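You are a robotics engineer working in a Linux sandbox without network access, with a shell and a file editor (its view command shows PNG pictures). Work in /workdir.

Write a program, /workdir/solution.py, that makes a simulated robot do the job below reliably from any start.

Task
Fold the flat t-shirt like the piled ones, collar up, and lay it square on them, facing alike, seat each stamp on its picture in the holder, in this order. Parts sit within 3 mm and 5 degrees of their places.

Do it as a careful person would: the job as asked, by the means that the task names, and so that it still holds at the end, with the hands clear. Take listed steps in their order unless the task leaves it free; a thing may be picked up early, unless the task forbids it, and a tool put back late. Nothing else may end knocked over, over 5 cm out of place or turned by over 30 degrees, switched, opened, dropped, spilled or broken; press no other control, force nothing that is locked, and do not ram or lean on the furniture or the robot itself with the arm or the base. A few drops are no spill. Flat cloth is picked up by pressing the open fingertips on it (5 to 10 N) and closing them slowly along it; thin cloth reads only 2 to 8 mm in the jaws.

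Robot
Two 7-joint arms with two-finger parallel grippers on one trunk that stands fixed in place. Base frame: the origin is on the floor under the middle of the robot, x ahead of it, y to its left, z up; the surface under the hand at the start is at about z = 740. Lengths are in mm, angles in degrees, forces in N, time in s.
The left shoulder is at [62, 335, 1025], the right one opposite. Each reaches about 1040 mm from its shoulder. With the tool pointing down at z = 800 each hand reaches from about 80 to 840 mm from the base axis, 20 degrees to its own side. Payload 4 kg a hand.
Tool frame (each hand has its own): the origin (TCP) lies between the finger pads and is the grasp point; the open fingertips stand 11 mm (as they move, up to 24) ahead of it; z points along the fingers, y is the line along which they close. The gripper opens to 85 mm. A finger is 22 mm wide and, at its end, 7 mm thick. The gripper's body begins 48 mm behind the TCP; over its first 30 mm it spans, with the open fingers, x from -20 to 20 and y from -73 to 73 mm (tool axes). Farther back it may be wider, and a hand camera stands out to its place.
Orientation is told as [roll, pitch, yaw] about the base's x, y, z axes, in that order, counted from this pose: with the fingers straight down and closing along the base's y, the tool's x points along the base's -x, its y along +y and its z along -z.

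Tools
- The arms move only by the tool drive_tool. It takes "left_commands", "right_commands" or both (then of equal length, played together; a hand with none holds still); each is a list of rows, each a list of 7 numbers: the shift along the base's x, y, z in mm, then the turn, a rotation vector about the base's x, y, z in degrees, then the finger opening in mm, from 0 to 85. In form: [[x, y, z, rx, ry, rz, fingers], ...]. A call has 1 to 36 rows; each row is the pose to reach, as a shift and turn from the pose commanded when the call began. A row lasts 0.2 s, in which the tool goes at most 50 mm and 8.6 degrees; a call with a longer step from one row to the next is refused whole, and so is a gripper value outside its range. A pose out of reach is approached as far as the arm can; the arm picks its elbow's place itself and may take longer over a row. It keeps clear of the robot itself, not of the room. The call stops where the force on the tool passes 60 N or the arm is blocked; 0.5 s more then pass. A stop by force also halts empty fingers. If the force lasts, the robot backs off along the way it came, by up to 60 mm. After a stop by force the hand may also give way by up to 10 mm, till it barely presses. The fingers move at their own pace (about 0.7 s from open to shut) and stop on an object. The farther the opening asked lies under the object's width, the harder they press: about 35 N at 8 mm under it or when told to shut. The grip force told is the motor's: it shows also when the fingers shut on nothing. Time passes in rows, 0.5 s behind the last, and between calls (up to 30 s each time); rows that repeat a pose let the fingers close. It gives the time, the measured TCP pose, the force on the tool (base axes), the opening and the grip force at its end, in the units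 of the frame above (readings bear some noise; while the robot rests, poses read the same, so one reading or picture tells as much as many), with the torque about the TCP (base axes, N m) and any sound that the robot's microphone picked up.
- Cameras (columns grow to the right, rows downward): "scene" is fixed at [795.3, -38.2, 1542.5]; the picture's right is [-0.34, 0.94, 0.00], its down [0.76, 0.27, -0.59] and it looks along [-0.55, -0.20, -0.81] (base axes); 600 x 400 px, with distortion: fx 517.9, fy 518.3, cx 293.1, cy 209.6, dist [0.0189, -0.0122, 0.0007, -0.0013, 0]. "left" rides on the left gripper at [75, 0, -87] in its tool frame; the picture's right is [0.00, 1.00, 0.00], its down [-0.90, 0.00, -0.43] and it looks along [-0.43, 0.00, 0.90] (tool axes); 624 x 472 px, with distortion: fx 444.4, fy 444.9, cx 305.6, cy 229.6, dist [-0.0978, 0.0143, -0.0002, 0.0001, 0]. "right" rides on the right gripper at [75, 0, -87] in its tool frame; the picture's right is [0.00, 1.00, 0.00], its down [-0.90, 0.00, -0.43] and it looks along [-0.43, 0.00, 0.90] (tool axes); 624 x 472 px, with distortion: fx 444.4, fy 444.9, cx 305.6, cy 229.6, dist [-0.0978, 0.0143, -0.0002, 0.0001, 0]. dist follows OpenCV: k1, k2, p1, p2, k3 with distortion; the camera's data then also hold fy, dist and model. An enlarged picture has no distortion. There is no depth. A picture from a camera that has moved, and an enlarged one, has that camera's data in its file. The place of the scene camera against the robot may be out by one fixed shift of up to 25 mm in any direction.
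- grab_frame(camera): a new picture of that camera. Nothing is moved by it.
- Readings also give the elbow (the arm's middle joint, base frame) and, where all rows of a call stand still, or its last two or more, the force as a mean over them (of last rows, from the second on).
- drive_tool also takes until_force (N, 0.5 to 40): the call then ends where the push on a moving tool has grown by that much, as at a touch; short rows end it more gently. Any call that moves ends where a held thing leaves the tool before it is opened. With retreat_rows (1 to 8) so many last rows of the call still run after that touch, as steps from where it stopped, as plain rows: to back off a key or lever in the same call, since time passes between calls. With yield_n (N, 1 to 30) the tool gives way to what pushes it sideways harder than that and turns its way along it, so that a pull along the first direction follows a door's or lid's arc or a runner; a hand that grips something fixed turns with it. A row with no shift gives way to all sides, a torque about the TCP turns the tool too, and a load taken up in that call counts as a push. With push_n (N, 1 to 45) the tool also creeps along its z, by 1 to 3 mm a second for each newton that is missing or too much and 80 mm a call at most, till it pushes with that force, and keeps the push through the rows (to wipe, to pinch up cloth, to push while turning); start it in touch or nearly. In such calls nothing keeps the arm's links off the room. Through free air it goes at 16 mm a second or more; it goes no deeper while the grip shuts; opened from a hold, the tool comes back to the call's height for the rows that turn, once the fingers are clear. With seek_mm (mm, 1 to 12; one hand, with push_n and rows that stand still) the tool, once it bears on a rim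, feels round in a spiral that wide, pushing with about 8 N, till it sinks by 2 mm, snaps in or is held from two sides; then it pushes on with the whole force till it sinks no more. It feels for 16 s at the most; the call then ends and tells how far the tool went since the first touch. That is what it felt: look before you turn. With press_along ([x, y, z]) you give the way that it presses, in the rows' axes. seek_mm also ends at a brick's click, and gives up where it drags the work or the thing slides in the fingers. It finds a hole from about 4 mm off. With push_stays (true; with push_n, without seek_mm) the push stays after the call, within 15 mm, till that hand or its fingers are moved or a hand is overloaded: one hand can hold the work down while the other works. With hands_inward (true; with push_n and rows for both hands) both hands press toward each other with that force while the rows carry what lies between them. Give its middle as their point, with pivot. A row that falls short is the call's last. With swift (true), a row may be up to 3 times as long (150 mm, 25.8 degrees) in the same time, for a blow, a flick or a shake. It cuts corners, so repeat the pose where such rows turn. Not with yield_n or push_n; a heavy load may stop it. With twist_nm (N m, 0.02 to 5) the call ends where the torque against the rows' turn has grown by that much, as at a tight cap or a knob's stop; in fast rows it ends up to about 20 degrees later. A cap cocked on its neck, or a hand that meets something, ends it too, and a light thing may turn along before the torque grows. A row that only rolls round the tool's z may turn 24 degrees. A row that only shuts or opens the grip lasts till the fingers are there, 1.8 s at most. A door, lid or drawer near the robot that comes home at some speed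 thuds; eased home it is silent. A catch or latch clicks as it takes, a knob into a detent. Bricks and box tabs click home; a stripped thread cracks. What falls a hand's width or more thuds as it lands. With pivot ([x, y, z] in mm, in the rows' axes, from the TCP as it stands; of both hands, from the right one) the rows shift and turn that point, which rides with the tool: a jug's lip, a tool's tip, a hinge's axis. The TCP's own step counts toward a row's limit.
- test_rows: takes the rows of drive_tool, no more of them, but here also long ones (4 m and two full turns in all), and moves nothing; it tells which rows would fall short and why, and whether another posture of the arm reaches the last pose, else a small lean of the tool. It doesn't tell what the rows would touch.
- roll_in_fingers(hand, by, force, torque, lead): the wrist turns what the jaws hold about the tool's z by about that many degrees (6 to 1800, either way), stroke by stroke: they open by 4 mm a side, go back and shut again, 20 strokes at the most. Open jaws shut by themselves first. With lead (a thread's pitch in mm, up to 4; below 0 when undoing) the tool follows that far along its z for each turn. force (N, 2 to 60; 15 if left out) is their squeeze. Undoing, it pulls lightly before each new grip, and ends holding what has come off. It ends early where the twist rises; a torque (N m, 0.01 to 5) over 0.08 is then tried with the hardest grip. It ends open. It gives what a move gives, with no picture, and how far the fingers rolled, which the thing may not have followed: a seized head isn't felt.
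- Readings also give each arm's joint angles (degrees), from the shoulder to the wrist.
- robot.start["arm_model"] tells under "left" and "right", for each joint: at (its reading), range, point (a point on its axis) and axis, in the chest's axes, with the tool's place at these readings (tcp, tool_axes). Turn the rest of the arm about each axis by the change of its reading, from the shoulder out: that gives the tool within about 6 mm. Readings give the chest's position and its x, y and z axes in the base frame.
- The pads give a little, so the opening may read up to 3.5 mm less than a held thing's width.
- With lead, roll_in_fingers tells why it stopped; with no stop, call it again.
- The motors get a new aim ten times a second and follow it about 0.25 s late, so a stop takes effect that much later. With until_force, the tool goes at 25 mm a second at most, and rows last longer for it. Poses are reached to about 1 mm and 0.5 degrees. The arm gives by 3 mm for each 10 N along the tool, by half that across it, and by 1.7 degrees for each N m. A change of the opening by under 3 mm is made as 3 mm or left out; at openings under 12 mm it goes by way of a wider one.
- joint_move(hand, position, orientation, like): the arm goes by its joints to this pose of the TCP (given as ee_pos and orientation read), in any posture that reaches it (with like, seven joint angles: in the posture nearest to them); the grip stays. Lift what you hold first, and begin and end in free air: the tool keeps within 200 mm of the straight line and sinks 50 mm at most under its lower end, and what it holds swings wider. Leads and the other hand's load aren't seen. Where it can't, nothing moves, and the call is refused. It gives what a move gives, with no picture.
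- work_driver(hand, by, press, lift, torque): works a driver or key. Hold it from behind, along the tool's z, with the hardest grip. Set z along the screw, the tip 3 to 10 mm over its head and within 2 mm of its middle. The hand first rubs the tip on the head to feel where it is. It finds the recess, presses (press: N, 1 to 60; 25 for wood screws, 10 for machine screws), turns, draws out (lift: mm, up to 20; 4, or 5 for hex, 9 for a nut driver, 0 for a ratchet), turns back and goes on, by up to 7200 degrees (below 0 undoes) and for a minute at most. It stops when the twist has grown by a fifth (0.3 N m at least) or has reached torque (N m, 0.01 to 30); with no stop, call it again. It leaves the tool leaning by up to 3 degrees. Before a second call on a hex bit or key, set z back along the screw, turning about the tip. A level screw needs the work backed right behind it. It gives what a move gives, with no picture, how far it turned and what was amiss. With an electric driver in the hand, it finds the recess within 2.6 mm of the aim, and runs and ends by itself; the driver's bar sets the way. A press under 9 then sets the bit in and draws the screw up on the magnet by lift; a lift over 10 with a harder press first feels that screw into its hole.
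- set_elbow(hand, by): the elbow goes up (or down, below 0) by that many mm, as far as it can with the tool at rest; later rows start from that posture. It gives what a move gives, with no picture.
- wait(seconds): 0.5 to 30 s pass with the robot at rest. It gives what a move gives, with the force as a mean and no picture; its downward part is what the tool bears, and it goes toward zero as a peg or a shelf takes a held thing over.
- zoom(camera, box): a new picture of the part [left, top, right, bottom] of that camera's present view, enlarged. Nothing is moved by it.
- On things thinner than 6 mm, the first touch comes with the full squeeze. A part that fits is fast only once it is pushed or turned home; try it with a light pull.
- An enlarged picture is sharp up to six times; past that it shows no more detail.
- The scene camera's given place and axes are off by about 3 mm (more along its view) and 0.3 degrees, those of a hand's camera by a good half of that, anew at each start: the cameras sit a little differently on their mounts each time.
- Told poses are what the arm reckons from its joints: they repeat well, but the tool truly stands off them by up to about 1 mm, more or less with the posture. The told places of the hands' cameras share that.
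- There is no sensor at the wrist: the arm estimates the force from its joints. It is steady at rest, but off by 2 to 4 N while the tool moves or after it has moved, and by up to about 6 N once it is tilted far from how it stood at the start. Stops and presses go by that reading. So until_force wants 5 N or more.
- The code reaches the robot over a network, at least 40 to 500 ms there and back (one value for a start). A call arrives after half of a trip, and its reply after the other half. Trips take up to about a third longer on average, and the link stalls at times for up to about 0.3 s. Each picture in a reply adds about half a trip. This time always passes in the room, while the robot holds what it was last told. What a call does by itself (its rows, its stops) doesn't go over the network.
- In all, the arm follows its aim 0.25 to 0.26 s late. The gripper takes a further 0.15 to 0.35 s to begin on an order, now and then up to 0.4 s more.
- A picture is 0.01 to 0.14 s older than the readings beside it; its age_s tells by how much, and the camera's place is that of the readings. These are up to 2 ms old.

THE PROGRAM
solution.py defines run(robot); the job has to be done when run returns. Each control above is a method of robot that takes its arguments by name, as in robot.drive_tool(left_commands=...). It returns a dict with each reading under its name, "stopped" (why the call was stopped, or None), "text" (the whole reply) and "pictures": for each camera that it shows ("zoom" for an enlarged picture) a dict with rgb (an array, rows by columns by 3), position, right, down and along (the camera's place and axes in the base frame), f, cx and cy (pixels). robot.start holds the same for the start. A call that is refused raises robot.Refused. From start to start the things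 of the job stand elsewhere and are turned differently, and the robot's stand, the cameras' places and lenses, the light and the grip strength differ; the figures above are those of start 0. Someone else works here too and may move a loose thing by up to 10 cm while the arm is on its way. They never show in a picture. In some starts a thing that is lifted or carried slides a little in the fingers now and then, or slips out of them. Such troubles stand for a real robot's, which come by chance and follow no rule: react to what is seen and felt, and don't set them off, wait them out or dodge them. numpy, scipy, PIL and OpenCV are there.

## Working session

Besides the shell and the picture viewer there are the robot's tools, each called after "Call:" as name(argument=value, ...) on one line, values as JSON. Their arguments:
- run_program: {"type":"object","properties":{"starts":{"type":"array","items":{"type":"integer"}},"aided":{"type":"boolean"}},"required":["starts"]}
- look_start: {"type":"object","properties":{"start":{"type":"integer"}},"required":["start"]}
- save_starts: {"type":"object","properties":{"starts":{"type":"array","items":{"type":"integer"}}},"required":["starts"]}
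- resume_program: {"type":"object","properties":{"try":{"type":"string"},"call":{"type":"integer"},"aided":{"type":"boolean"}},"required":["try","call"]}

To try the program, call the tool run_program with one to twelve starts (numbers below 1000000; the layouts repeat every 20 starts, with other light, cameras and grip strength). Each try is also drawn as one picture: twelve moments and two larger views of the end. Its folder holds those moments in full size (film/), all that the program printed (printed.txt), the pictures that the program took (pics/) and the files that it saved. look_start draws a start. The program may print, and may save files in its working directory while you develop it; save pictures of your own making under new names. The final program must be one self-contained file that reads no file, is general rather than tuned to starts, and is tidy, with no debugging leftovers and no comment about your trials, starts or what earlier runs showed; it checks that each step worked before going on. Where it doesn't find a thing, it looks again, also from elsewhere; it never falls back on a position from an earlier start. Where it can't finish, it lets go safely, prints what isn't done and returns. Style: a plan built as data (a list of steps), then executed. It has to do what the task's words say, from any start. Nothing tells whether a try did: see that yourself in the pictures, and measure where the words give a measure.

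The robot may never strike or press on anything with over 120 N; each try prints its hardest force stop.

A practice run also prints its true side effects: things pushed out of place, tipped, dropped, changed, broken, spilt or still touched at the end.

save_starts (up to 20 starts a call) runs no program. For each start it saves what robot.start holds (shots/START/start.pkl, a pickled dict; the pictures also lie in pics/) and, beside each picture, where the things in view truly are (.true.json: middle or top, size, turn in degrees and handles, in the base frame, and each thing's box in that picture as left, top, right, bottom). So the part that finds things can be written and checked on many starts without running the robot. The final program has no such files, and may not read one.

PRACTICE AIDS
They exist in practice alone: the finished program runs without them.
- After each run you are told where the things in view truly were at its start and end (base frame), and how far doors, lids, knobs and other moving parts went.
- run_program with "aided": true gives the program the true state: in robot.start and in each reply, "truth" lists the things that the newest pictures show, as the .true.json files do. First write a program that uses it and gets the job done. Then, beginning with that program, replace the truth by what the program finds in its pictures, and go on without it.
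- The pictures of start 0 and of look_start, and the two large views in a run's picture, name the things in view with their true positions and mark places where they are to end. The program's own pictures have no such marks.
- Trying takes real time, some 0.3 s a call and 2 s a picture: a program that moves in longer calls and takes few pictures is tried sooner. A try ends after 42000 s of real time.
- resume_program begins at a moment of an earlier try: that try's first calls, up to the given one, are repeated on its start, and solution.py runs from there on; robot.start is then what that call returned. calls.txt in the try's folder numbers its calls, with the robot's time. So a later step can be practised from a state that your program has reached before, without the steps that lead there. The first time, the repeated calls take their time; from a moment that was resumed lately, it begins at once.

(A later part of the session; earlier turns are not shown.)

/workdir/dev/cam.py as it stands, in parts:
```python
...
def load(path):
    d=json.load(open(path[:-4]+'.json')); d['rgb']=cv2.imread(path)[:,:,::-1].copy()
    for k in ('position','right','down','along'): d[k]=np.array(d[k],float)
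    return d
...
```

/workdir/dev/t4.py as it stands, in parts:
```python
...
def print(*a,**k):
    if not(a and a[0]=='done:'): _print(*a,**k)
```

Call:
run_program(starts=[2,3,6,7,8,16], aided=true)

```text
start 2: the program ran to its end; ended at 253 s after 136 calls; force stops 0; side effects: none; picture: runs/027_start2/film.png
truly, at the start (base frame, mm): stamped yellow t-shirt middle [481.0, 70.0, 742.0], its own corners (two of the hem, then the upper outer ends) [[249.0, 237.0, 742.0], [250.0, -96.0, 742.0], [596.0, -182.0, 743.0], [596.0, 323.0, 743.0]], the middle of its top edge [684.0, 70.0, 742.0], 100% lying open; wooden coffee stamp middle [276.0, -163.0, 749.0], turned -91.0 degrees; wooden cup stamp middle [361.0, -182.0, 749.0], turned -90.0 degrees; wooden steam stamp middle [466.0, -166.0, 749.0], turned -100.0 degrees; folded yellow t-shirt middle [359.0, -340.0, 771.0], turned -97.0 degrees; blue stamp holder middle [560.0, -350.0, 747.0], turned -90.0 degrees; folded yellow t-shirt middle [369.0, -344.0, 750.0], turned -100.0 degrees; brown ink cube middle [670.0, -400.0, 749.0], turned -90.0 degrees
truly, at the end (base frame, mm): stamped yellow t-shirt middle [476.0, 177.0, 746.0], its own corners (two of the hem, then the upper outer ends) [[243.0, 220.0, 742.0], [329.0, 179.0, 758.0], [613.0, 178.0, 753.0], [596.0, 284.0, 742.0]], the middle of its top edge [664.0, 100.0, 748.0], 51% lying open; wooden coffee stamp middle [560.0, -350.0, 757.0], turned -90.0 degrees; wooden cup stamp middle [560.0, -412.0, 757.0], turned -90.0 degrees; wooden steam stamp middle [578.0, -74.0, 762.0], turned -90.0 degrees; brown ink cube middle [670.0, -400.0, 749.0], turned -90.0 degrees; blue stamp holder middle [560.0, -350.0, 747.0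], turned -90.0 degrees
stopped, since a stamp is not to be seen
not done: seat the stamp of the left pocket; check the stamps in the holder; take the hands clear

start 3: the program ran to its end; ended at 272 s after 187 calls; force stops 0; side effects: none; picture: runs/027_start3/film.png
truly, at the start (base frame, mm): stamped yellow t-shirt middle [618.0, 115.0, 742.0], its own corners (two of the hem, then the upper outer ends) [[382.0, 276.0, 742.0], [391.0, -57.0, 742.0], [739.0, -134.0, 742.0], [726.0, 370.0, 743.0]], the middle of its top edge [821.0, 120.0, 742.0], 100% lying open; wooden coffee stamp middle [372.0, -184.0, 749.0], turned -123.0 degrees; wooden cup stamp middle [460.0, -173.0, 749.0], turned -107.0 degrees; wooden steam stamp middle [550.0, -175.0, 749.0], turned -62.0 degrees; folded yellow t-shirt middle [465.0, -355.0, 771.0], turned -89.0 degrees; folded yellow t-shirt middle [475.0, -351.0, 750.0], turned -91.0 degrees; blue stamp holder middle [660.0, -350.0, 747.0], turned -90.0 degrees; brown ink cube middle [770.0, -400.0, 749.0], turned -90.0 degrees
truly, at the end (base frame, mm): stamped yellow t-shirt middle [614.0, 209.0, 746.0], its own corners (two of the hem, then the upper outer ends) [[374.0, 237.0, 742.0], [477.0, 199.0, 760.0], [753.0, 211.0, 751.0], [721.0, 330.0, 742.0]], the middle of its top edge [807.0, 135.0, 748.0], 51% lying open; wooden coffee stamp middle [662.0, -386.0, 757.0], turned -90.0 degrees; wooden cup stamp middle [661.0, -447.0, 757.0], turned -90.0 degrees; wooden steam stamp middle [661.0, -323.0, 757.0], turned -89.0 degrees; blue stamp holder middle [661.0, -385.0, 747.0], turned -90.0 degrees; brown ink cube middle [770.0, -400.0, 749.0], turned -90.0 degrees; folded yellow t-shirt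 middle [465.0, -355.0, 771.0], turned -89.0 degrees; folded yellow t-shirt middle [475.0, -351.0, 750.0], turned -91.0 degrees
trying again: a move ended early: stopped in row 11 (right hand): the held thing left the tool; the commanded pose is now the measured one
trying again: the stamp has slipped
trying again: a move ended early: stopped in row 2 (right hand): the arm was blocked; the commanded pose is now the measured one
stopped, since a move ended early: stopped in row 2 (right hand): the arm was blocked; the commanded pose is now the measured one
not done: check the stamps in the holder; take the hands clear

start 6: the program ran to its end; ended at 182 s after 81 calls; force stops 0; side effects: none; picture: runs/027_start6/film.png
truly, at the start (base frame, mm): stamped yellow t-shirt middle [591.0, 140.0, 742.0], its own corners (two of the hem, then the upper outer ends) [[370.0, 320.0, 742.0], [350.0, -13.0, 742.0], [691.0, -119.0, 743.0], [720.0, 385.0, 743.0]], the middle of its top edge [794.0, 128.0, 742.0], 100% lying open; wooden coffee stamp middle [366.0, -186.0, 749.0], turned -71.0 degrees; wooden cup stamp middle [435.0, -152.0, 749.0], turned -93.0 degrees; wooden steam stamp middle [546.0, -167.0, 749.0], turned -73.0 degrees; folded yellow t-shirt middle [458.0, -348.0, 771.0], turned -89.0 degrees; folded yellow t-shirt middle [468.0, -344.0, 750.0], turned -92.0 degrees; blue stamp holder middle [660.0, -350.0, 747.0], turned -90.0 degrees; brown ink cube middle [770.0, -400.0, 749.0], turned -90.0 degrees
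truly, at the end (base frame, mm): stamped yellow t-shirt middle [583.0, 234.0, 746.0], its own corners (two of the hem, then the upper outer ends) [[366.0, 318.0, 742.0], [434.0, 228.0, 759.0], [714.0, 231.0, 750.0], [724.0, 339.0, 742.0]], the middle of its top edge [768.0, 146.0, 752.0], 49% lying open; wooden coffee stamp middle [366.0, -186.0, 749.0], turned -71.0 degrees; wooden cup stamp middle [565.0, -71.0, 749.0], turned -90.0 degrees; wooden steam stamp middle [546.0, -167.0, 749.0], turned -73.0 degrees; folded yellow t-shirt middle [458.0, -348.0, 771.0], turned -89.0 degrees; folded yellow t-shirt middle [468.0, -344.0, 750.0], turned -92.0 degrees; blue stamp holder middle [660.0, -350.0, 747.0], turned -90.0 degrees; brown ink cube middle [770.0, -400.0, 749.0], turned -90.0 degrees
stopped, since a move ended early: a hand fell short of its aim
not done: seat the stamp of the right pocket; seat the stamp of the middle pocket; seat the stamp of the left pocket; check the stamps in the holder; take the hands clear

start 7: the program ran to its end; ended at 211 s after 103 calls; force stops 0; side effects: none; picture: runs/027_start7/film.png
truly, at the start (base frame, mm): stamped yellow t-shirt middle [516.0, 130.0, 742.0], its own corners (two of the hem, then the upper outer ends) [[276.0, 283.0, 742.0], [294.0, -49.0, 742.0], [644.0, -116.0, 743.0], [617.0, 388.0, 743.0]], the middle of its top edge [719.0, 141.0, 742.0], 100% lying open; wooden coffee stamp middle [324.0, -187.0, 749.0], turned -81.0 degrees; wooden cup stamp middle [393.0, -164.0, 749.0], turned -81.0 degrees; wooden steam stamp middle [477.0, -127.0, 749.0], turned -92.0 degrees; folded yellow t-shirt middle [390.0, -349.0, 771.0], turned -88.0 degrees; blue stamp holder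 middle [610.0, -350.0, 747.0], turned -90.0 degrees; folded yellow t-shirt middle [400.0, -344.0, 750.0], turned -91.0 degrees; brown ink cube middle [720.0, -400.0, 749.0], turned -90.0 degrees
truly, at the end (base frame, mm): stamped yellow t-shirt middle [517.0, 233.0, 747.0], its own corners (two of the hem, then the upper outer ends) [[275.0, 244.0, 742.0], [361.0, 224.0, 760.0], [656.0, 233.0, 751.0], [620.0, 343.0, 742.0]], the middle of its top edge [710.0, 165.0, 752.0], 52% lying open; wooden coffee stamp middle [579.0, -49.0, 749.0], turned -89.0 degrees; wooden cup stamp middle [611.0, -412.0, 757.0], turned -89.0 degrees; wooden steam stamp middle [477.0, -127.0, 749.0], turned -92.0 degrees; blue stamp holder middle [610.0, -350.0, 747.0], turned -90.0 degrees; folded yellow t-shirt middle [390.0, -349.0, 771.0], turned -88.0 degrees; folded yellow t-shirt middle [400.0, -344.0, 750.0], turned -91.0 degrees; brown ink cube middle [720.0, -400.0, 749.0], turned -90.0 degrees
stopped, since a move ended early: a hand fell short of its aim
not done: seat the stamp of the middle pocket; seat the stamp of the left pocket; check the stamps in the holder; take the hands clear

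start 8: the program ran to its end; ended at 254 s after 144 calls; force stops 0; side effects: none; picture: runs/027_start8/film.png
truly, at the start (base frame, mm): stamped yellow t-shirt middle [481.0, 70.0, 742.0], its own corners (two of the hem, then the upper outer ends) [[250.0, 237.0, 742.0], [250.0, -96.0, 742.0], [596.0, -182.0, 743.0], [596.0, 322.0, 743.0]], the middle of its top edge [684.0, 70.0, 742.0], 100% lying open; wooden coffee stamp middle [246.0, -189.0, 749.0], turned -91.0 degrees; wooden cup stamp middle [349.0, -174.0, 749.0], turned -61.0 degrees; wooden steam stamp middle [450.0, -151.0, 749.0], turned -95.0 degrees; folded yellow t-shirt middle [358.0, -347.0, 771.0], turned -94.0 degrees; folded yellow t-shirt middle [368.0, -348.0, 750.0], turned -97.0 degrees; blue stamp holder middle [560.0, -350.0, 747.0], turned -90.0 degrees; brown ink cube middle [670.0, -400.0, 749.0], turned -90.0 degrees
truly, at the end (base frame, mm): stamped yellow t-shirt middle [476.0, 176.0, 746.0], its own corners (two of the hem, then the upper outer ends) [[244.0, 214.0, 742.0], [332.0, 185.0, 758.0], [610.0, 182.0, 752.0], [597.0, 279.0, 742.0]], the middle of its top edge [666.0, 104.0, 748.0], 51% lying open; wooden coffee stamp middle [561.0, -350.0, 757.0], turned -90.0 degrees; wooden cup stamp middle [561.0, -412.0, 757.0], turned -90.0 degrees; wooden steam stamp middle [560.0, -288.0, 757.0], turned -90.0 degrees; folded yellow t-shirt middle [358.0, -347.0, 771.0], turned -94.0 degrees; folded yellow t-shirt middle [368.0, -348.0, 750.0], turned -97.0 degrees; blue stamp holder middle [560.0, -350.0, 747.0], turned -90.0 degrees; brown ink cube middle [670.0, -400.0, 749.0], turned -90.0 degrees
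trying again: the stamp has slipped

start 16: the program ran to its end; ended at 220 s after 102 calls; force stops 0; side effects: none; picture: runs/027_start16/film.png
truly, at the start (base frame, mm): stamped yellow t-shirt middle [518.0, 141.0, 742.0], its own corners (two of the hem, then the upper outer ends) [[290.0, 311.0, 742.0], [284.0, -21.0, 742.0], [628.0, -113.0, 743.0], [637.0, 391.0, 743.0]], the middle of its top edge [721.0, 137.0, 742.0], 100% lying open; wooden coffee stamp middle [311.0, -168.0, 749.0], turned -76.0 degrees; wooden cup stamp middle [397.0, -143.0, 749.0], turned -69.0 degrees; wooden steam stamp middle [515.0, -126.0, 749.0], turned -93.0 degrees; folded yellow t-shirt middle [396.0, -346.0, 771.0], turned -88.0 degrees; folded yellow t-shirt middle [406.0, -342.0, 750.0], turned -91.0 degrees; blue stamp holder middle [610.0, -350.0, 747.0], turned -90.0 degrees; brown ink cube middle [720.0, -400.0, 749.0], turned -90.0 degrees
truly, at the end (base frame, mm): stamped yellow t-shirt middle [508.0, 246.0, 748.0], its own corners (two of the hem, then the upper outer ends) [[276.0, 294.0, 743.0], [362.0, 248.0, 754.0], [641.0, 232.0, 752.0], [631.0, 354.0, 742.0]], the middle of its top edge [693.0, 164.0, 756.0], 49% lying open; wooden coffee stamp middle [595.0, -43.0, 762.0], turned -90.0 degrees; wooden cup stamp middle [610.0, -412.0, 757.0], turned -90.0 degrees; wooden steam stamp middle [515.0, -126.0, 749.0], turned -93.0 degrees; blue stamp holder middle [610.0, -350.0, 747.0], turned -90.0 degrees; brown ink cube middle [720.0, -400.0, 749.0], turned -90.0 degrees; folded yellow t-shirt middle [396.0, -346.0, 771.0], turned -88.0 degrees; folded yellow t-shirt middle [406.0, -342.0, 750.0], turned -91.0 degrees
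stopped, since a stamp is not to be seen
not done: seat the stamp of the middle pocket; seat the stamp of the left pocket; check the stamps in the holder; take the hands clear
```

```bash
cd /workdir; for s in 2 6; do echo "=== $s"; grep -A200 TIP runs/027_start$s/dbg.txt | cut -c1-150 | head -90; done
```

```text
=== 2
TIP [ 463. -165.   19.  -10.    0.  -30.]
  #grip_sta t149 w247 r 463 -166 776 F -1 -1 3 op 57.2 E 288 -92 1286 j7 41 
  #grip_sta t151 w248 r 464 -166 745 F 1 -1 2 op 57.2 E 302 -86 1268 j7 40 
  #grip_sta t152 w249 r 464 -166 745 F 0 -1 3 op 45.2 E 302 -86 1268 j7 40 
  #shift_st t158 w253 r 582 -74 784 F -0 -2 2 op 45.2 E 236 -24 1254 j7 -13 
  #shift_st t160 w255 r 581 -74 762 F -1 -2 2 op 44.8 E 246 -17 1235 j7 -15 stopped in row 8 (right hand): the force on the tool changed by as much as
  #release_ t161 w256 r 581 -75 762 F -0 -2 1 op 57.2 E 247 -17 1235 j7 -15 
  #release_ t162 w257 r 581 -75 807 F 0 -2 2 op 57.2 E 226 -39 1280 j7 -10 
  #hover t165 w258 r 581 -73 813 F -0 -1 1 op 57.2 E 298 -96 1281 j7 -4 
measure None 0.32
  #find_sta t169 w261 r 420 -155 994 F 0 -1 1 op 85.2 E 77 -269 1441 j7 -24 
  #find_sta t172 w264 r 620 -155 995 F 0 -1 -0 op 85.2 E 235 -158 1367 j7 0 
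rubber [583. -69.] [11. 46.] 0
  #measure_ t175 w268 r 564 -71 909 F -2 -0 1 op 85.2 E 152 -106 1369 j7 -10 
rubber [584. -72.] [41.  2.] 90
grasp [584. -72.  23. -90.   0. -24.] False
  #grip_sta t178 w270 r 583 -71 779 F -1 0 2 op 57.2 E 420 -145 1141 j7 -13 
  #grip_sta t180 w271 r 583 -72 749 F -2 -0 2 op 57.2 E 422 -143 1128 j7 -12 
  #grip_sta t182 w272 r 584 -73 750 F -1 -0 1 op 44.8 E 422 -143 1128 j7 -12 
  #shift_st t186 w275 r 581 -74 784 F -0 0 1 op 44.8 E 219 -12 1250 j7 -17 
  #shift_st t188 w277 r 582 -74 758 F -0 -1 2 op 44.8 E 230 1 1221 j7 -20 stopped in row 8 (right hand): the force on the tool changed by as much as w
  #release_ t189 w278 r 581 -74 758 F -0 -2 2 op 56.8 E 230 0 1224 j7 -19 
  #release_ t191 w278 r 581 -74 803 F 0 -2 2 op 56.8 E 211 -22 1269 j7 -15 
  #rise t192 w279 r 581 -74 920 F -1 -1 2 op 56.8 E 140 -91 1362 j7 4 
  #measure_ t194 w280 r 562 -74 907 F -1 -0 1 op 84.8 E 134 -58 1338 j7 6 
rubber [568. -71.] [39. 39.] 90
  #rise t196 w282 r 562 -74 921 F -1 -1 0 op 84.8 E 129 -63 1342 j7 4 
  #measure_ t197 w282 r 547 -71 907 F 0 -0 1 op 84.8 E 122 -62 1343 j7 4 
rubber [568. -71.] [39. 39.] 90
grasp [568. -71.  19.  -0.   0. -30.] False
  #grip_sta t201 w285 r 568 -72 776 F 0 -1 2 op 56.8 E 293 -13 1174 j7 63 
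  #grip_sta t203 w286 r 567 -72 745 F 1 -2 1 op 56.8 E 296 -7 1156 j7 63 
  #grip_sta t204 w287 r 567 -72 745 F 0 -2 1 op 44.8 E 295 -7 1156 j7 63 
  #shift_st t211 w292 r 581 -74 784 F 0 -0 2 op 44.8 E 275 -59 1265 j7 -4 
  #shift_st t213 w293 r 582 -74 765 F 0 -1 2 op 44.8 E 283 -47 1242 j7 -7 stopped in row 7 (right hand): the force on the tool changed by as much as w
  #release_ t214 w294 r 582 -74 765 F 0 -2 2 op 57.2 E 283 -49 1244 j7 -6 
  #release_ t216 w295 r 582 -75 810 F 1 -1 2 op 57.2 E 261 -72 1289 j7 -2 
  #rise t217 w296 r 582 -75 920 F 0 -2 1 op 57.2 E 190 -140 1377 j7 17 
  #measure_ t220 w297 r 562 -74 907 F -0 -0 2 op 85.2 E 245 -256 1395 j7 114 
rubber [568. -71.] [41.  1.] 90
  #rise t221 w298 r 562 -74 921 F 0 -1 2 op 85.2 E 240 -261 1399 j7 116 
  #measure_ t222 w298 r 548 -70 907 F -0 -0 1 op 85.2 E 239 -257 1399 j7 113 
  #find_sta t224 w300 r 419 -155 995 F 0 -1 1 op 85.2 E 112 -333 1442 j7 140 
rubber [567. -73.] [39.  3.] 89
  #find_sta t228 w303 r 621 -155 995 F -1 -1 0 op 85.2 E 291 -327 1377 j7 145 
  #find_sta t232 w307 r 619 -285 995 F -1 -0 0 op 85.2 E 267 -423 1379 j7 152 
  #find_sta t236 w312 r 393 -124 994 F 0 0 1 op 85.2 E 137 -352 1438 j7 124 
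  #find_sta t240 w316 r 419 15 994 F 1 -1 -1 op 85.2 E 251 -274 1395 j7 105 
rubber [566. -69.] [ 3. 40.] 1
  #find_sta t244 w320 r 639 15 996 F -0 -0 1 op 85.2 E 364 -230 1298 j7 130 
  #find_sta t249 w324 r 419 -284 995 F -1 0 1 op 85.2 E 62 -349 1445 j7 167 
rubber [570. -70.] [54.  7.] 87
  #find_sta t252 w328 r 720 -215 995 F -1 0 0 op 85.2 E 376 -374 1299 j7 150 
=== 6
TIP [ 437. -155.   19.   -4.    0.  -30.]
  #grip_sta t73 w175 r 435 -155 776 F -1 -1 1 op 57.2 E 223 -36 1279 j7 56 
  #grip_sta t75 w176 r 437 -156 745 F -1 -1 1 op 57.2 E 229 -24 1259 j7 55 
  #grip_sta t77 w177 r 436 -156 745 F -1 -1 1 op 45.1 E 230 -26 1261 j7 56 
  #shift_st t83 w182 r 577 -71 783 F 1 -3 0 op 45.1 E 243 -34 1261 j7 -10 
  #shift_st t85 w184 r 577 -71 758 F 1 -3 1 op 44.8 E 254 -20 1233 j7 -13 stopped in row 8 (right hand): the force on the tool changed by as much as w
  #release_ t87 w185 r 577 -71 758 F 1 -3 0 op 56.7 E 254 -20 1233 j7 -13 
  #release_ t88 w185 r 576 -71 803 F 2 -2 0 op 56.7 E 233 -42 1278 j7 -8 
  #hover t91 w187 r 578 -71 812 F 1 -1 -0 op 56.7 E 291 -82 1274 j7 -1 
measure None 0.29
  #find_sta t94 w190 r 489 -167 995 F -0 -1 -1 op 84.8 E 116 -199 1421 j7 -4 
  #find_sta t99 w195 r 690 -166 994 F -1 -1 -1 op 84.8 E 301 -154 1322 j7 3 
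rubber [577. -72.] [20. 47.] 0
  #measure_ t103 w200 r 560 -75 909 F 0 -0 1 op 84.8 E 146 -97 1365 j7 -5 
rubber [580. -74.] [42.  2.] 90
grasp [580. -74.  23. -90.   0. -24.] False
  #grip_sta t107 w203 r 579 -74 779 F -0 -0 -0 op 56.7 E 412 -135 1147 j7 -10 
  #grip_sta t108 w204 r 579 -74 749 F 0 0 1 op 56.7 E 416 -132 1132 j7 -10 
  #grip_sta t110 w205 r 579 -74 749 F 0 0 1 op 44.8 E 416 -132 1132 j7 -10 
  #shift_st t114 w208 r 576 -71 784 F -0 -2 1 op 44.8 E 222 -15 1253 j7 -16 
  #shift_st t117 w210 r 577 -71 755 F 1 -2 1 op 44.8 E 232 -0 1221 j7 -18 stopped in row 9 (right hand): the force on the tool changed by as much as w
  #release_ t118 w211 r 577 -71 754 F 0 -2 1 op 56.7 E 232 -1 1223 j7 -18 
  #release_ t119 w211 r 577 -72 800 F 1 -2 -2 op 56.7 E 213 -23 1269 j7 -13 
  #rise t121 w212 r 576 -72 920 F 0 -3 0 op 56.7 E 141 -95 1364 j7 7 
  #measure_ t124 w214 r 557 -71 908 F 0 -3 -1 op 84.8 E 124 -41 1324 j7 9 
rubber [563. -75.] [39. 39.] 90
  #rise t125 w215 r 557 -71 920 F 0 -2 -2 op 84.8 E 120 -45 1329 j7 8 
  #measure_ t126 w215 r 542 -74 908 F 1 -2 0 op 84.8 E 113 -47 1332 j7 9 
rubber [562. -75.] [39. 39.] 90
grasp [562. -75.  19.  -0.   0. -30.] False
  #grip_sta t130 w218 r 562 -77 775 F -1 -1 1 op 56.7 E 281 -4 1173 j7 65 
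  #grip_sta t132 w219 r 562 -77 745 F -2 -1 -1 op 56.7 E 284 2 1153 j7 65 
  #grip_sta t133 w220 r 562 -77 745 F -1 -0 -0 op 44.8 E 287 1 1152 j7 65 
  #shift_st t140 w226 r 577 -70 784 F 0 -3 0 op 44.8 E 280 -63 1265 j7 -3 
  #shift_st t142 w228 r 577 -72 758 F 0 -3 2 op 44.8 E 291 -49 1237 j7 -6 stopped in row 8 (right hand): the force on the tool changed by as much as w
  #release_ t144 w228 r 576 -71 758 F 1 -4 0 op 56.7 E 290 -50 1239 j7 -5 
  #release_ t145 w229 r 577 -71 802 F -0 -2 -1 op 57.2 E 268 -72 1284 j7 -0 
  #rise t146 w230 r 576 -71 920 F 1 -3 1 op 56.7 E 194 -145 1378 j7 20 
  #measure_ t149 w231 r 557 -72 908 F 0 -3 -0 op 85.3 E 244 -260 1397 j7 113 
rubber [562. -75.] [42.  2.] 89
  #rise t150 w232 r 556 -72 920 F 1 -2 -1 op 85.3 E 239 -264 1400 j7 115 
  #measure_ t151 w233 r 541 -74 908 F -0 -1 -1 op 85.3 E 234 -262 1402 j7 111 
rubber [563. -75.] [41.  2.] 89
grasp [563. -75.  23. -91.   0. -30.] False
  #grip_sta t154 w235 r 562 -76 780 F -1 -1 0 op 57.2 E 462 -237 1108 j7 148 
  #grip_sta t156 w236 r 562 -74 749 F -1 -0 -1 op 57.2 E 466 -241 1090 j7 147 
  #grip_sta t158 w237 r 562 -74 749 F -1 -1 -1 op 44.8 E 466 -241 1090 j7 147 
  #shift_st t163 w241 r 577 -72 784 F 0 -2 1 op 44.8 E 359 -136 1249 j7 11 
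  #shift_st t166 w243 r 577 -71 748 F -0 -4 7 op 44.8 E 372 -119 1212 j7 8 
  #release_ t167 w244 r 577 -71 748 F 0 -3 0 op 56.7 E 372 -118 1212 j7 8 
  #release_ t169 w245 r 576 -71 788 F 0 -2 -0 op 56.7 E 352 -135 1257 j7 11 
  #rise t171 w246 r 576 -70 919 F 1 -2 0 op 56.7 E 268 -206 1369 j7 29 
  #measure_ t173 w247 r 556 -71 909 F -0 -2 -1 op 85.3 E 292 -309 1375 j7 101 
  #find_sta t175 w249 r 489 -166 995 F 0 -2 0 op 85.3 E 213 -391 1412 j7 129 
  #hover t181 w253 r 550 -92 890 F -0 -1 -0 op 57.2 E 477 -359 1071 j7 175 
  #rise t182 w254 r 548 -91 920 F -1 -0 -0 op 57.2 E 473 -358 1100 j7 175 
```

```bash
cd /workdir; echo; tail -42 runs/027_start3/dbg.txt | cut -c1-190; for s in 7 16; do echo "=== $s"; grep -A200 TIP runs/027_start$s/dbg.txt | cut -c1-150 | grep -v "grip_\|release" | head -60; done
```

```text
  #grip_sta t232 w299 r 663 -385 753 F -2 1 2 op 44.9 E 408 -326 1262 j7 105 
  #shift_st t236 w302 r 671 -184 781 F 1 3 1 op 36.1 E 391 -213 1257 j7 85 stopped in row 15 (right hand): the held thing left the tool; the commanded pose is now the measured one
  #release_ t237 w302 r 671 -184 781 F 1 3 1 op 57.2 E 391 -213 1257 j7 85 
  #release_ t239 w303 r 671 -184 825 F -2 2 -1 op 57.2 E 379 -217 1275 j7 84 
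  #hover t240 w304 r 671 -184 812 F -0 2 0 op 57.2 E 384 -217 1268 j7 85 
measure [ 711.6 -221.3   20.8   -2.4   -0.9    0.3] 0.76
  #hover t241 w305 r 711 -223 811 F 0 0 0 op 57.2 E 411 -242 1239 j7 85 
measure [ 711.9 -221.5   21.2   -1.1    0.2    0. ] 0.99
  #hover t244 w307 r 661 -350 802 F 0 1 2 op 57.2 E 390 -303 1285 j7 102 
measure [ 662.4 -382.4   12.2    0.4    0.3    0.3] 0.97
  #hover t245 w308 r 663 -385 799 F -1 2 0 op 57.2 E 393 -325 1282 j7 105 
measure [ 661.9 -383.8   11.3    0.5    0.2    0.2] 0.99
  #hover t248 w310 r 712 -223 813 F 1 2 2 op 57.2 E 411 -242 1240 j7 86 
measure [ 711.8 -221.6   21.    -1.2    0.3   -0.2] 0.99
grasp [ 712. -223.   19.   -1.    0.    0.] True
  #grip_sta t249 w312 r 712 -223 775 F -0 0 0 op 57.2 E 419 -240 1225 j7 86 
  #grip_sta t250 w313 r 712 -222 745 F -1 2 1 op 57.2 E 427 -237 1209 j7 87 
  #grip_sta t252 w313 r 712 -222 745 F -0 2 1 op 45.1 E 427 -236 1209 j7 87 
way [[712.0, -223.0], [712.0, -216.0], [661.0, -216.0], [661.0, -257.0]] 22.0
  #carry_st t254 w316 r 660 -256 766 F -1 2 -0 op 45.1 E 395 -255 1268 j7 92 
hold -0.0 0.99
  #carry_st t257 w319 r 662 -385 779 F -0 0 1 op 44.9 E 399 -329 1274 j7 104 
hold -0.0 0.98
  #carry_st t259 w320 r 662 -384 764 F 0 2 1 op 44.9 E 405 -324 1266 j7 104 
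  #insert_s t260 w321 r 662 -385 753 F -3 4 7 op 45.1 E 408 -327 1262 j7 105 
insert 8.4 
  #insert_s t261 w322 r 662 -385 754 F -1 3 1 op 44.9 E 408 -327 1262 j7 105 
  #insert_s t262 w323 r 662 -385 753 F -1 3 1 op 57.2 E 408 -327 1262 j7 105 
  #release_ t263 w323 r 662 -385 753 F -1 3 1 op 57.2 E 408 -327 1262 j7 105 
  #release_ t264 w324 r 662 -385 798 F 1 2 -1 op 57.2 E 393 -328 1282 j7 104 
  #hover t265 w324 r 662 -386 819 F 1 2 0 op 57.2 E 385 -327 1292 j7 104 
measure [ 662.  -384.7   28.9    0.2   -0.    -0.1] 0.99
  #hover t266 w325 r 661 -412 819 F 0 0 0 op 57.2 E 388 -340 1288 j7 107 
measure [ 662.1 -446.    29.1    0.4   -0.1   -0.1] 0.99
  #hover t267 w327 r 663 -445 819 F 0 2 0 op 57.2 E 390 -360 1284 j7 109 
measure [ 661.9 -446.6   28.5    0.4   -0.3   -0.2] 0.99
grasp [ 662. -447.   26.    0.    0.    0.] False
  #grip_sta t268 w328 r 664 -446 816 F 1 4 1 op 57.2 E 391 -361 1282 j7 109 stopped in row 2 (right hand): the arm was blocked; the commanded pose is now the measured one
  #release_ t269 w329 r 665 -446 816 F 0 4 0 op 57.2 E 391 -361 1282 j7 110 
  #release_ t271 w329 r 665 -446 856 F 0 1 2 op 57.2 E 380 -361 1296 j7 109 stopped in row 3 (right hand): the arm was blocked; the commanded pose is now the measured one
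  #hover t272 w330 r 664 -446 845 F 0 0 2 op 57.2 E 383 -361 1293 j7 109 stopped in row 2 (right hand): the arm was blocked; the commanded pose is now the measured one
  #rise t272 w331 r 665 -446 852 F -0 0 0 op 57.2 E 381 -361 1295 j7 109 stopped in row 2 (right hand): the arm was blocked; the commanded pose is now the measured one
=== 7
TIP [ 325. -185.   19.    9.    0.  -30.]
  #shift_st t115 w232 r 593 -49 784 F -2 -0 -0 op 44.8 E 193 7 1239 j7 -17 
  #shift_st t117 w233 r 594 -48 763 F -0 -0 2 op 44.8 E 202 16 1219 j7 -19 stopped in row 7 (right hand): the force on the tool changed by as much as 
  #hover t122 w236 r 594 -48 813 F 2 2 -0 op 57.1 E 313 -105 1274 j7 -11 
measure None 0.21
  #find_sta t125 w239 r 422 -163 994 F 1 2 0 op 85.1 E 84 -288 1443 j7 -26 
  #find_sta t129 w243 r 622 -163 996 F -1 -1 -2 op 85.1 E 239 -181 1375 j7 -3 
rubber [600. -45.] [50.  9.] 90
  #measure_ t132 w247 r 581 -49 907 F 0 0 1 op 85.1 E 172 -109 1365 j7 -18 
rubber [600. -49.] [42.  2.] 90
grasp [600. -49.  23. -90.   0. -18.] False
  #shift_st t143 w254 r 594 -48 783 F 2 2 -0 op 44.8 E 180 16 1232 j7 -21 
  #shift_st t146 w256 r 594 -48 761 F -0 1 -1 op 44.8 E 188 26 1208 j7 -23 stopped in row 8 (right hand): the force on the tool changed by as much as 
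  #rise t150 w258 r 593 -49 920 F 1 1 -1 op 56.8 E 108 -47 1332 j7 -4 
  #measure_ t152 w259 r 573 -48 907 F 0 0 -1 op 84.8 E 143 -55 1332 j7 -1 
rubber [580. -49.] [39. 39.] 0
  #rise t153 w261 r 573 -48 920 F 0 0 -1 op 84.8 E 139 -59 1337 j7 -2 
  #measure_ t154 w261 r 560 -50 908 F 2 -1 -0 op 84.8 E 132 -59 1338 j7 -1 
rubber [580. -49.] [39. 39.] 0
grasp [580. -49.  19.   0.   0. -30.] False
  #shift_st t168 w271 r 593 -48 784 F 2 1 3 op 44.8 E 243 -31 1258 j7 -5 
  #shift_st t170 w273 r 595 -48 761 F 0 1 2 op 44.8 E 255 -23 1236 j7 -8 stopped in row 8 (right hand): the force on the tool changed by as much as wa
  #rise t174 w275 r 594 -49 920 F 0 2 -1 op 57.1 E 170 -107 1364 j7 17 
  #measure_ t177 w276 r 574 -48 908 F 2 -1 -0 op 85.1 E 253 -235 1387 j7 117 
rubber [583. -50.] [41.  1.] 90
  #rise t178 w278 r 574 -48 920 F 2 -0 -1 op 85.1 E 249 -240 1390 j7 118 
  #measure_ t179 w278 r 563 -51 908 F 2 -1 0 op 85.1 E 246 -239 1391 j7 116 
rubber [585. -50.] [ 1. 41.] 0
grasp [585. -50.  23. -90.   0. -18.] False
  #shift_st t189 w285 r 594 -48 784 F 1 1 1 op 44.8 E 328 -106 1260 j7 11 
  #shift_st t192 w288 r 594 -49 748 F 0 0 3 op 44.8 E 341 -88 1223 j7 7 stopped in row 9 (right hand): the force on the tool changed by as much as was
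  #rise t196 w290 r 593 -49 920 F 1 1 -1 op 56.8 E 245 -174 1369 j7 30 
  #measure_ t199 w291 r 573 -48 908 F 2 -1 2 op 84.8 E 288 -274 1374 j7 105 
  #find_sta t201 w293 r 423 -164 995 F 2 -0 1 op 84.8 E 129 -357 1439 j7 135 
  #find_sta t205 w297 r 622 -164 994 F 2 -1 -1 op 84.8 E 303 -354 1367 j7 141 
  #hover t210 w301 r 594 -84 904 F 1 1 -1 op 56.8 E 472 -353 1109 j7 175 
  #rise t211 w302 r 593 -85 919 F -0 -0 -1 op 56.8 E 468 -354 1126 j7 175 
=== 16
TIP [ 310. -166.   19.   14.    0.  -30.]
  #shift_st t124 w325 r 599 -42 783 F -2 -2 2 op 44.8 E 205 1 1241 j7 -12 
  #shift_st t126 w327 r 600 -43 768 F -2 -1 2 op 44.8 E 212 5 1229 j7 -14 stopped in row 6 (right hand): the force on the tool changed by as much as w
  #hover t131 w329 r 600 -43 812 F -2 0 -2 op 57.1 E 312 -88 1259 j7 -8 
measure None 0.23
  #find_sta t135 w333 r 428 -158 994 F -0 1 2 op 85.1 E 80 -264 1440 j7 -23 
  #find_sta t139 w337 r 629 -158 995 F -2 -0 -1 op 85.1 E 242 -158 1363 j7 2 
rubber [605. -39.] [10. 50.] 2
  #measure_ t142 w341 r 585 -43 908 F -1 -1 2 op 85.1 E 167 -88 1352 j7 -13 
rubber [606. -41.] [ 3. 41.] 1
grasp [606. -41.  24. -89.   0. -18.] False
  #shift_st t153 w348 r 598 -43 783 F -1 -2 3 op 44.8 E 190 10 1236 j7 -17 
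  #shift_st t155 w350 r 601 -43 761 F -1 -0 4 op 44.8 E 199 19 1215 j7 -18 stopped in row 8 (right hand): the force on the tool changed by as much as 
  #rise t160 w353 r 599 -43 920 F -2 -2 3 op 56.8 E 116 -51 1335 j7 2 
  #measure_ t162 w354 r 580 -44 908 F -2 -0 1 op 84.8 E 147 -48 1325 j7 -0 
rubber [588. -40.] [38. 39.] 90
  #rise t163 w355 r 580 -43 920 F -1 -1 1 op 84.8 E 144 -52 1330 j7 -1 
  #measure_ t164 w356 r 567 -40 907 F -1 -1 1 op 84.8 E 135 -49 1329 j7 -1 
rubber [587. -39.] [38. 39.] 90
grasp [587. -39.  19.  -0.   0. -30.] False
  #shift_st t178 w365 r 599 -43 784 F -2 -3 2 op 44.8 E 240 -28 1256 j7 -4 
  #shift_st t181 w367 r 599 -43 765 F -0 -1 4 op 44.8 E 248 -20 1239 j7 -6 stopped in row 7 (right hand): the force on the tool changed by as much as 
  #rise t186 w369 r 598 -43 920 F -2 -1 2 op 57.1 E 167 -101 1361 j7 18 
  #measure_ t189 w371 r 578 -43 908 F -2 -1 1 op 85.1 E 258 -233 1383 j7 117 
  #find_sta t191 w372 r 428 -159 995 F -1 -0 0 op 85.1 E 115 -330 1442 j7 141 
  #find_sta t195 w377 r 629 -158 995 F -1 1 1 op 85.1 E 297 -328 1373 j7 146 
  #find_sta t198 w380 r 627 -287 995 F -2 1 2 op 85.1 E 274 -425 1374 j7 153 
  #find_sta t203 w384 r 392 -128 995 F -0 1 0 op 85.1 E 132 -354 1439 j7 125 
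  #find_sta t206 w388 r 428 12 994 F -2 -1 0 op 85.1 E 255 -276 1394 j7 106 
  #find_sta t210 w391 r 647 13 995 F -2 -1 2 op 85.1 E 371 -228 1289 j7 131 
  #find_sta t215 w396 r 428 -289 995 F -2 -1 1 op 85.1 E 73 -365 1444 j7 164 
rubber [583. -56.] [29.  2.] 86
  #find_sta t220 w400 r 728 -219 996 F -1 -1 -0 op 85.1 E 380 -373 1295 j7 151 
```

```bash
cd /workdir; grep -v "#" runs/027_start3/dbg.txt | cut -c1-120 | head -70; python3 - <<'E'
import json,glob
for i in range(20):
    for f in glob.glob(f'/workdir/shots/{i}/pics/*.true.json'):
        d=json.load(open(f)); d=d if isinstance(d,list) else d.get('things',d)
        h=[t for t in d if 'holder' in t['name']]
        if h: print(i,h[0].get('middle'),end='; '); break
E
```

```text
pile: 223 x 184 mm at 466, -354, turned 1.4 degrees
shirt: 446 x 515 mm at 609, 115, turned 1.7 degrees
measure [ 460.7 -171.4   20.5  -16.2   -0.2   -0. ] 0.99
TIP [ 461. -172.   19.  -16.    0.  -30.]
measure None 0.05
measure [463.6 -90.2  20.7 -13.6  -0.1   0. ] 0.99
measure [ 660.7 -410.7   10.2    0.3   -0.1    0.1] 0.99
measure [463.8 -90.2  20.7 -13.6  -0.1   0. ] 0.99
grasp [464. -91.  19. -14.   0.   0.] True
way [[464.0, -91.0], [504.0, -81.0], [620.0, -81.0], [660.0, -221.0]] 22.0
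measure None 0.02
measure [617.5 -80.4  20.7   2.9  -0.2  -0.2] 0.99
measure [ 660.9 -411.1    9.7    0.3   -0.3   -0.3] 0.99
measure [617.5 -80.   20.5   3.   -0.2  -0. ] 0.99
grasp [618. -81.  19.   3.   0.   0.] True
way [[618.0, -81.0], [658.0, -181.0], [660.0, -181.0], [660.0, -221.0]] 22.0
hold -0.0 0.99
hold -0.0 0.99
insert 7.9 
measure [ 661.3 -411.7   28.7    0.5   -0.    -0. ] 0.99
measure [ 371.9 -183.3   20.   -32.7    0.7   -0.1] 0.99
measure [ 660.8 -348.3   10.9    0.4    0.4    0.1] 0.99
measure [ 372.5 -183.3   20.5  -32.7    0.3   -0.2] 0.99
grasp [ 372. -184.   19.  -33.    0.    0.] True
way [[372.0, -184.0], [452.0, -80.0], [620.0, -80.0], [660.0, -221.0]] 22.0
hold -0.0 0.99
hold -0.0 0.99
insert 8.2 stopped in row 5 (right hand): the force on the tool changed
measure [ 661.3 -348.3   28.8    0.1    0.    -0.1] 0.99
measure [ 549.7 -173.6   21.4   28.6    0.    -0.2] 1.0
measure [ 660.9 -286.7   10.7    0.2   -0.1   -0.7] 0.99
measure [ 549.7 -173.5   20.8   28.6   -0.1   -0.2] 1.0
grasp [ 550. -174.   19.   29.    0.    0.] True
way [[550.0, -174.0], [630.0, -180.0], [661.0, -180.0], [661.0, -221.0]] 22.0
hold -0.0 0.98
hold 11.8 0.42
measure [ 662.2 -201.    20.8   28.4    0.3    0.1] 0.99
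measure [ 661.6 -200.6   20.8   28.3    0.1   -0.2] 1.0
measure [ 661.2 -321.5   11.5    0.2   -0.3   -0.8] 0.97
measure [ 660.5 -321.7   10.2    0.4   -0.    -0.8] 0.99
measure [ 661.9 -200.8   21.5   28.4    0.1    0.2] 1.0
grasp [ 662. -202.   19.   28.    0.    0.] True
way [[662.0, -202.0], [662.0, -200.0], [660.0, -200.0], [660.0, -256.0]] 22.0
hold -0.0 0.99
hold -0.0 0.99
insert 8.2 stopped in row 5 (right hand): the force on the tool changed
measure [ 660.8 -322.4   28.9    0.9    0.1    0.1] 0.99
measure [ 660.9 -322.4   29.2    0.9   -0.    -0.3] 1.0
measure [ 661.4 -383.4   29.     0.2    0.4   -0.4] 0.98
measure [ 661.4 -383.3   28.7    0.2    0.2   -0. ] 0.99
grasp [ 661. -384.   26.    0.    0.    0.] False
measure [ 711.6 -221.3   20.8   -2.4   -0.9    0.3] 0.76
measure [ 711.9 -221.5   21.2   -1.1    0.2    0. ] 0.99
measure [ 662.4 -382.4   12.2    0.4    0.3    0.3] 0.97
measure [ 661.9 -383.8   11.3    0.5    0.2    0.2] 0.99
measure [ 711.8 -221.6   21.    -1.2    0.3   -0.2] 0.99
grasp [ 712. -223.   19.   -1.    0.    0.] True
way [[712.0, -223.0], [712.0, -216.0], [661.0, -216.0], [661.0, -257.0]] 22.0
hold -0.0 0.99
hold -0.0 0.98
insert 8.4 
measure [ 662.  -384.7   28.9    0.2   -0.    -0.1] 0.99
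measure [ 662.1 -446.    29.1    0.4   -0.1   -0.1] 0.99
measure [ 661.9 -446.6   28.5    0.4   -0.3   -0.2] 0.99
grasp [ 662. -447.   26.    0.    0.    0.] False
0 None; 1 None; 2 None; 3 None; 4 None; 5 None; 6 None; 7 None; 8 None; 9 None; 10 None; 11 None; 12 None; 13 None; 14 None; 15 None; 16 None; 17 None; 18 None; 19 None; 
```

```bash
cd /workdir; python3 - <<'E'
import glob,re,numpy as np
n=0
for f in sorted(glob.glob('runs/0[12]*/dbg.txt')):
    t=open(f).read()
    P=[tuple(map(float,m)) for m in re.findall(r'pile: \d+ x \d+ mm at (-?\d+), (-?\d+)',t)]
    if len(P)>=2:
        n+=1
        d=np.linalg.norm(np.diff(P,axis=0),axis=1)
        if d.max()>15: print(f,P)
print(n)
E
grep -l "has moved" runs/*/printed.txt | while read f; do echo $f $(grep "has moved" $f); done; ls runs/027_start3
```

```text
24
calls.txt
dbg.txt
film
film.png
pics
printed.txt
solution.py
```

```bash
cd /workdir; grep -n -A16 "grasp \[ 550" runs/027_start3/dbg.txt | cut -c1-200; grep -A8 TIP runs/027_start3/dbg.txt | cut -c1-200; ls runs/027_start3/pics | tr '\n' ' '; head -c 600 shots/0/pics/000_scene.true.json
```

```text
102:grasp [ 550. -174.   19.   29.    0.    0.] True
103-  #grip_sta t182 w258 r 550 -173 775 F 1 1 0 op 57.2 E 329 -214 1327 j7 110 
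104-  #grip_sta t183 w259 r 551 -175 745 F -0 3 2 op 57.2 E 343 -209 1312 j7 110 
105-  #grip_sta t184 w260 r 550 -175 745 F -0 3 2 op 44.9 E 343 -209 1312 j7 110 
106-way [[550.0, -174.0], [630.0, -180.0], [661.0, -180.0], [661.0, -221.0]] 22.0
107-  #carry_st t188 w263 r 660 -221 768 F 1 2 0 op 44.9 E 391 -225 1263 j7 90 
108-hold -0.0 0.98
109-  #carry_st t190 w266 r 661 -289 768 F 1 4 2 op 44.9 E 396 -262 1269 j7 97 
110-hold 11.8 0.42
111-  #shift_st t193 w269 r 662 -200 773 F -1 2 0 op 34.1 E 390 -219 1261 j7 91 stopped in row 14 (right hand): the held thing left the tool; the commanded pose is now the measured one
112-  #release_ t194 w269 r 662 -200 772 F -1 3 0 op 57.2 E 390 -219 1261 j7 91 
113-  #release_ t196 w270 r 662 -200 818 F -0 3 1 op 57.2 E 377 -224 1280 j7 90 
114-  #hover t196 w271 r 662 -199 812 F 0 0 0 op 57.2 E 379 -222 1278 j7 87 
115-measure [ 662.2 -201.    20.8   28.4    0.3    0.1] 0.99
116-  #hover t198 w272 r 662 -203 812 F 1 2 0 op 57.2 E 381 -242 1282 j7 111 
117-measure [ 661.6 -200.6   20.8   28.3    0.1   -0.2] 1.0
118-  #hover t201 w274 r 661 -288 801 F 0 2 -2 op 57.2 E 385 -271 1285 j7 96 
TIP [ 461. -172.   19.  -16.    0.  -30.]
  #grip_sta t68 w167 r 461 -172 776 F 1 0 0 op 57.2 E 265 -49 1262 j7 51 
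  #grip_sta t70 w168 r 460 -174 745 F 0 1 -0 op 57.2 E 274 -43 1245 j7 50 
  #grip_sta t71 w169 r 459 -174 745 F 1 2 -2 op 45.1 E 276 -44 1246 j7 51 
  #shift_st t73 w171 r 463 -101 782 F 1 2 1 op 36.1 E 237 -132 1351 j7 56 stopped in row 9 (right hand): the held thing left the tool; the commanded pose is now the measured one
  #release_ t74 w172 r 463 -100 782 F 1 2 1 op 57.2 E 237 -132 1352 j7 56 
  #release_ t76 w172 r 462 -100 827 F 1 2 2 op 57.2 E 213 -148 1372 j7 52 
  #hover t79 w174 r 463 -101 812 F -1 0 0 op 57.2 E 216 -96 1338 j7 2 
measure None 0.05
000_left.json 000_left.png 000_right.json 000_right.png 000_scene.json 000_scene.png 007_right.json 007_right.png 010_left.json 010_left.png 013_left.json 013_left.png 029_right.json 029_right.png 030_zoom.json 030_zoom.png 032_right.json 032_right.png 035_right.json 035_right.png 045_right.json 045_right.png 047_right.json 047_right.png 050_right.json 050_right.png 052_right.json 052_right.png 055_right.json 055_right.png 059_right.json 059_right.png 065_right.json 065_right.png 068_right.json 068_right.png 071_right.json 071_right.png 073_right.json 073_right.png 076_right.json 076_right.png 080_right.json 080_right.png 083_right.json 083_right.png 085_right.json 085_right.png 094_right.json 094_right.png 097_right.json 097_right.png 099_right.json 099_right.png 101_right.json 101_right.png 106_right.json 106_right.png 108_right.json 108_right.png 111_right.json 111_right.png 119_right.json 119_right.png 122_right.json 122_right.png 124_right.json 124_right.png 126_right.json 126_right.png 131_right.json 131_right.png 133_right.json 133_right.png 135_right.json 135_right.png 141_right.json 141_right.png 143_right.json 143_right.png 145_right.json 145_right.png 147_right.json 147_right.png 150_right.json 150_right.png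 154_right.json 154_right.png 156_right.json 156_right.png 158_right.json 158_right.png 167_right.json 167_right.png 169_right.json 169_right.png 171_right.json 171_right.png 173_right.json 173_right.png 182_right.json 182_right.png 185_right.json 185_right.png 187_right.json 187_right.png 189_right.json 189_right.png 191_right.json 191_right.png 195_right.json 195_right.png 197_right.json 197_right.png 200_right.json 200_right.png 208_right.json 208_right.png 210_right.json 210_right.png 212_right.json 212_right.png {"time_s": 0.0, "things": [{"name": "stamped yellow t-shirt", "centre": [465.0, 134.0, 742.0], "corners": [[227.0, 291.0, 742.0], [240.0, -41.0, 742.0], [590.0, -113.0, 743.0], [569.0, 391.0, 743.0]], "top_z": 748.0, "own_corners": [[227.0, 291.0, 742.0], [240.0, -41.0, 742.0], [590.0, -113.0, 743.0], [569.0, 391.0, 743.0]], "lies_open": 1.0, "neck": [668.0, 143.0, 742.0], "box": [283, 240, 587, 421]}, {"name": "wooden coffee stamp", "centre": [284.0, -156.0, 749.0], "size": [45.0, 45.0, 19.0], "yaw": -69.0, "tilt": 0, "foot_top_z": [740.0, 759.0], "box": [310, 226, 336, 252]}, {"name": "woode
```

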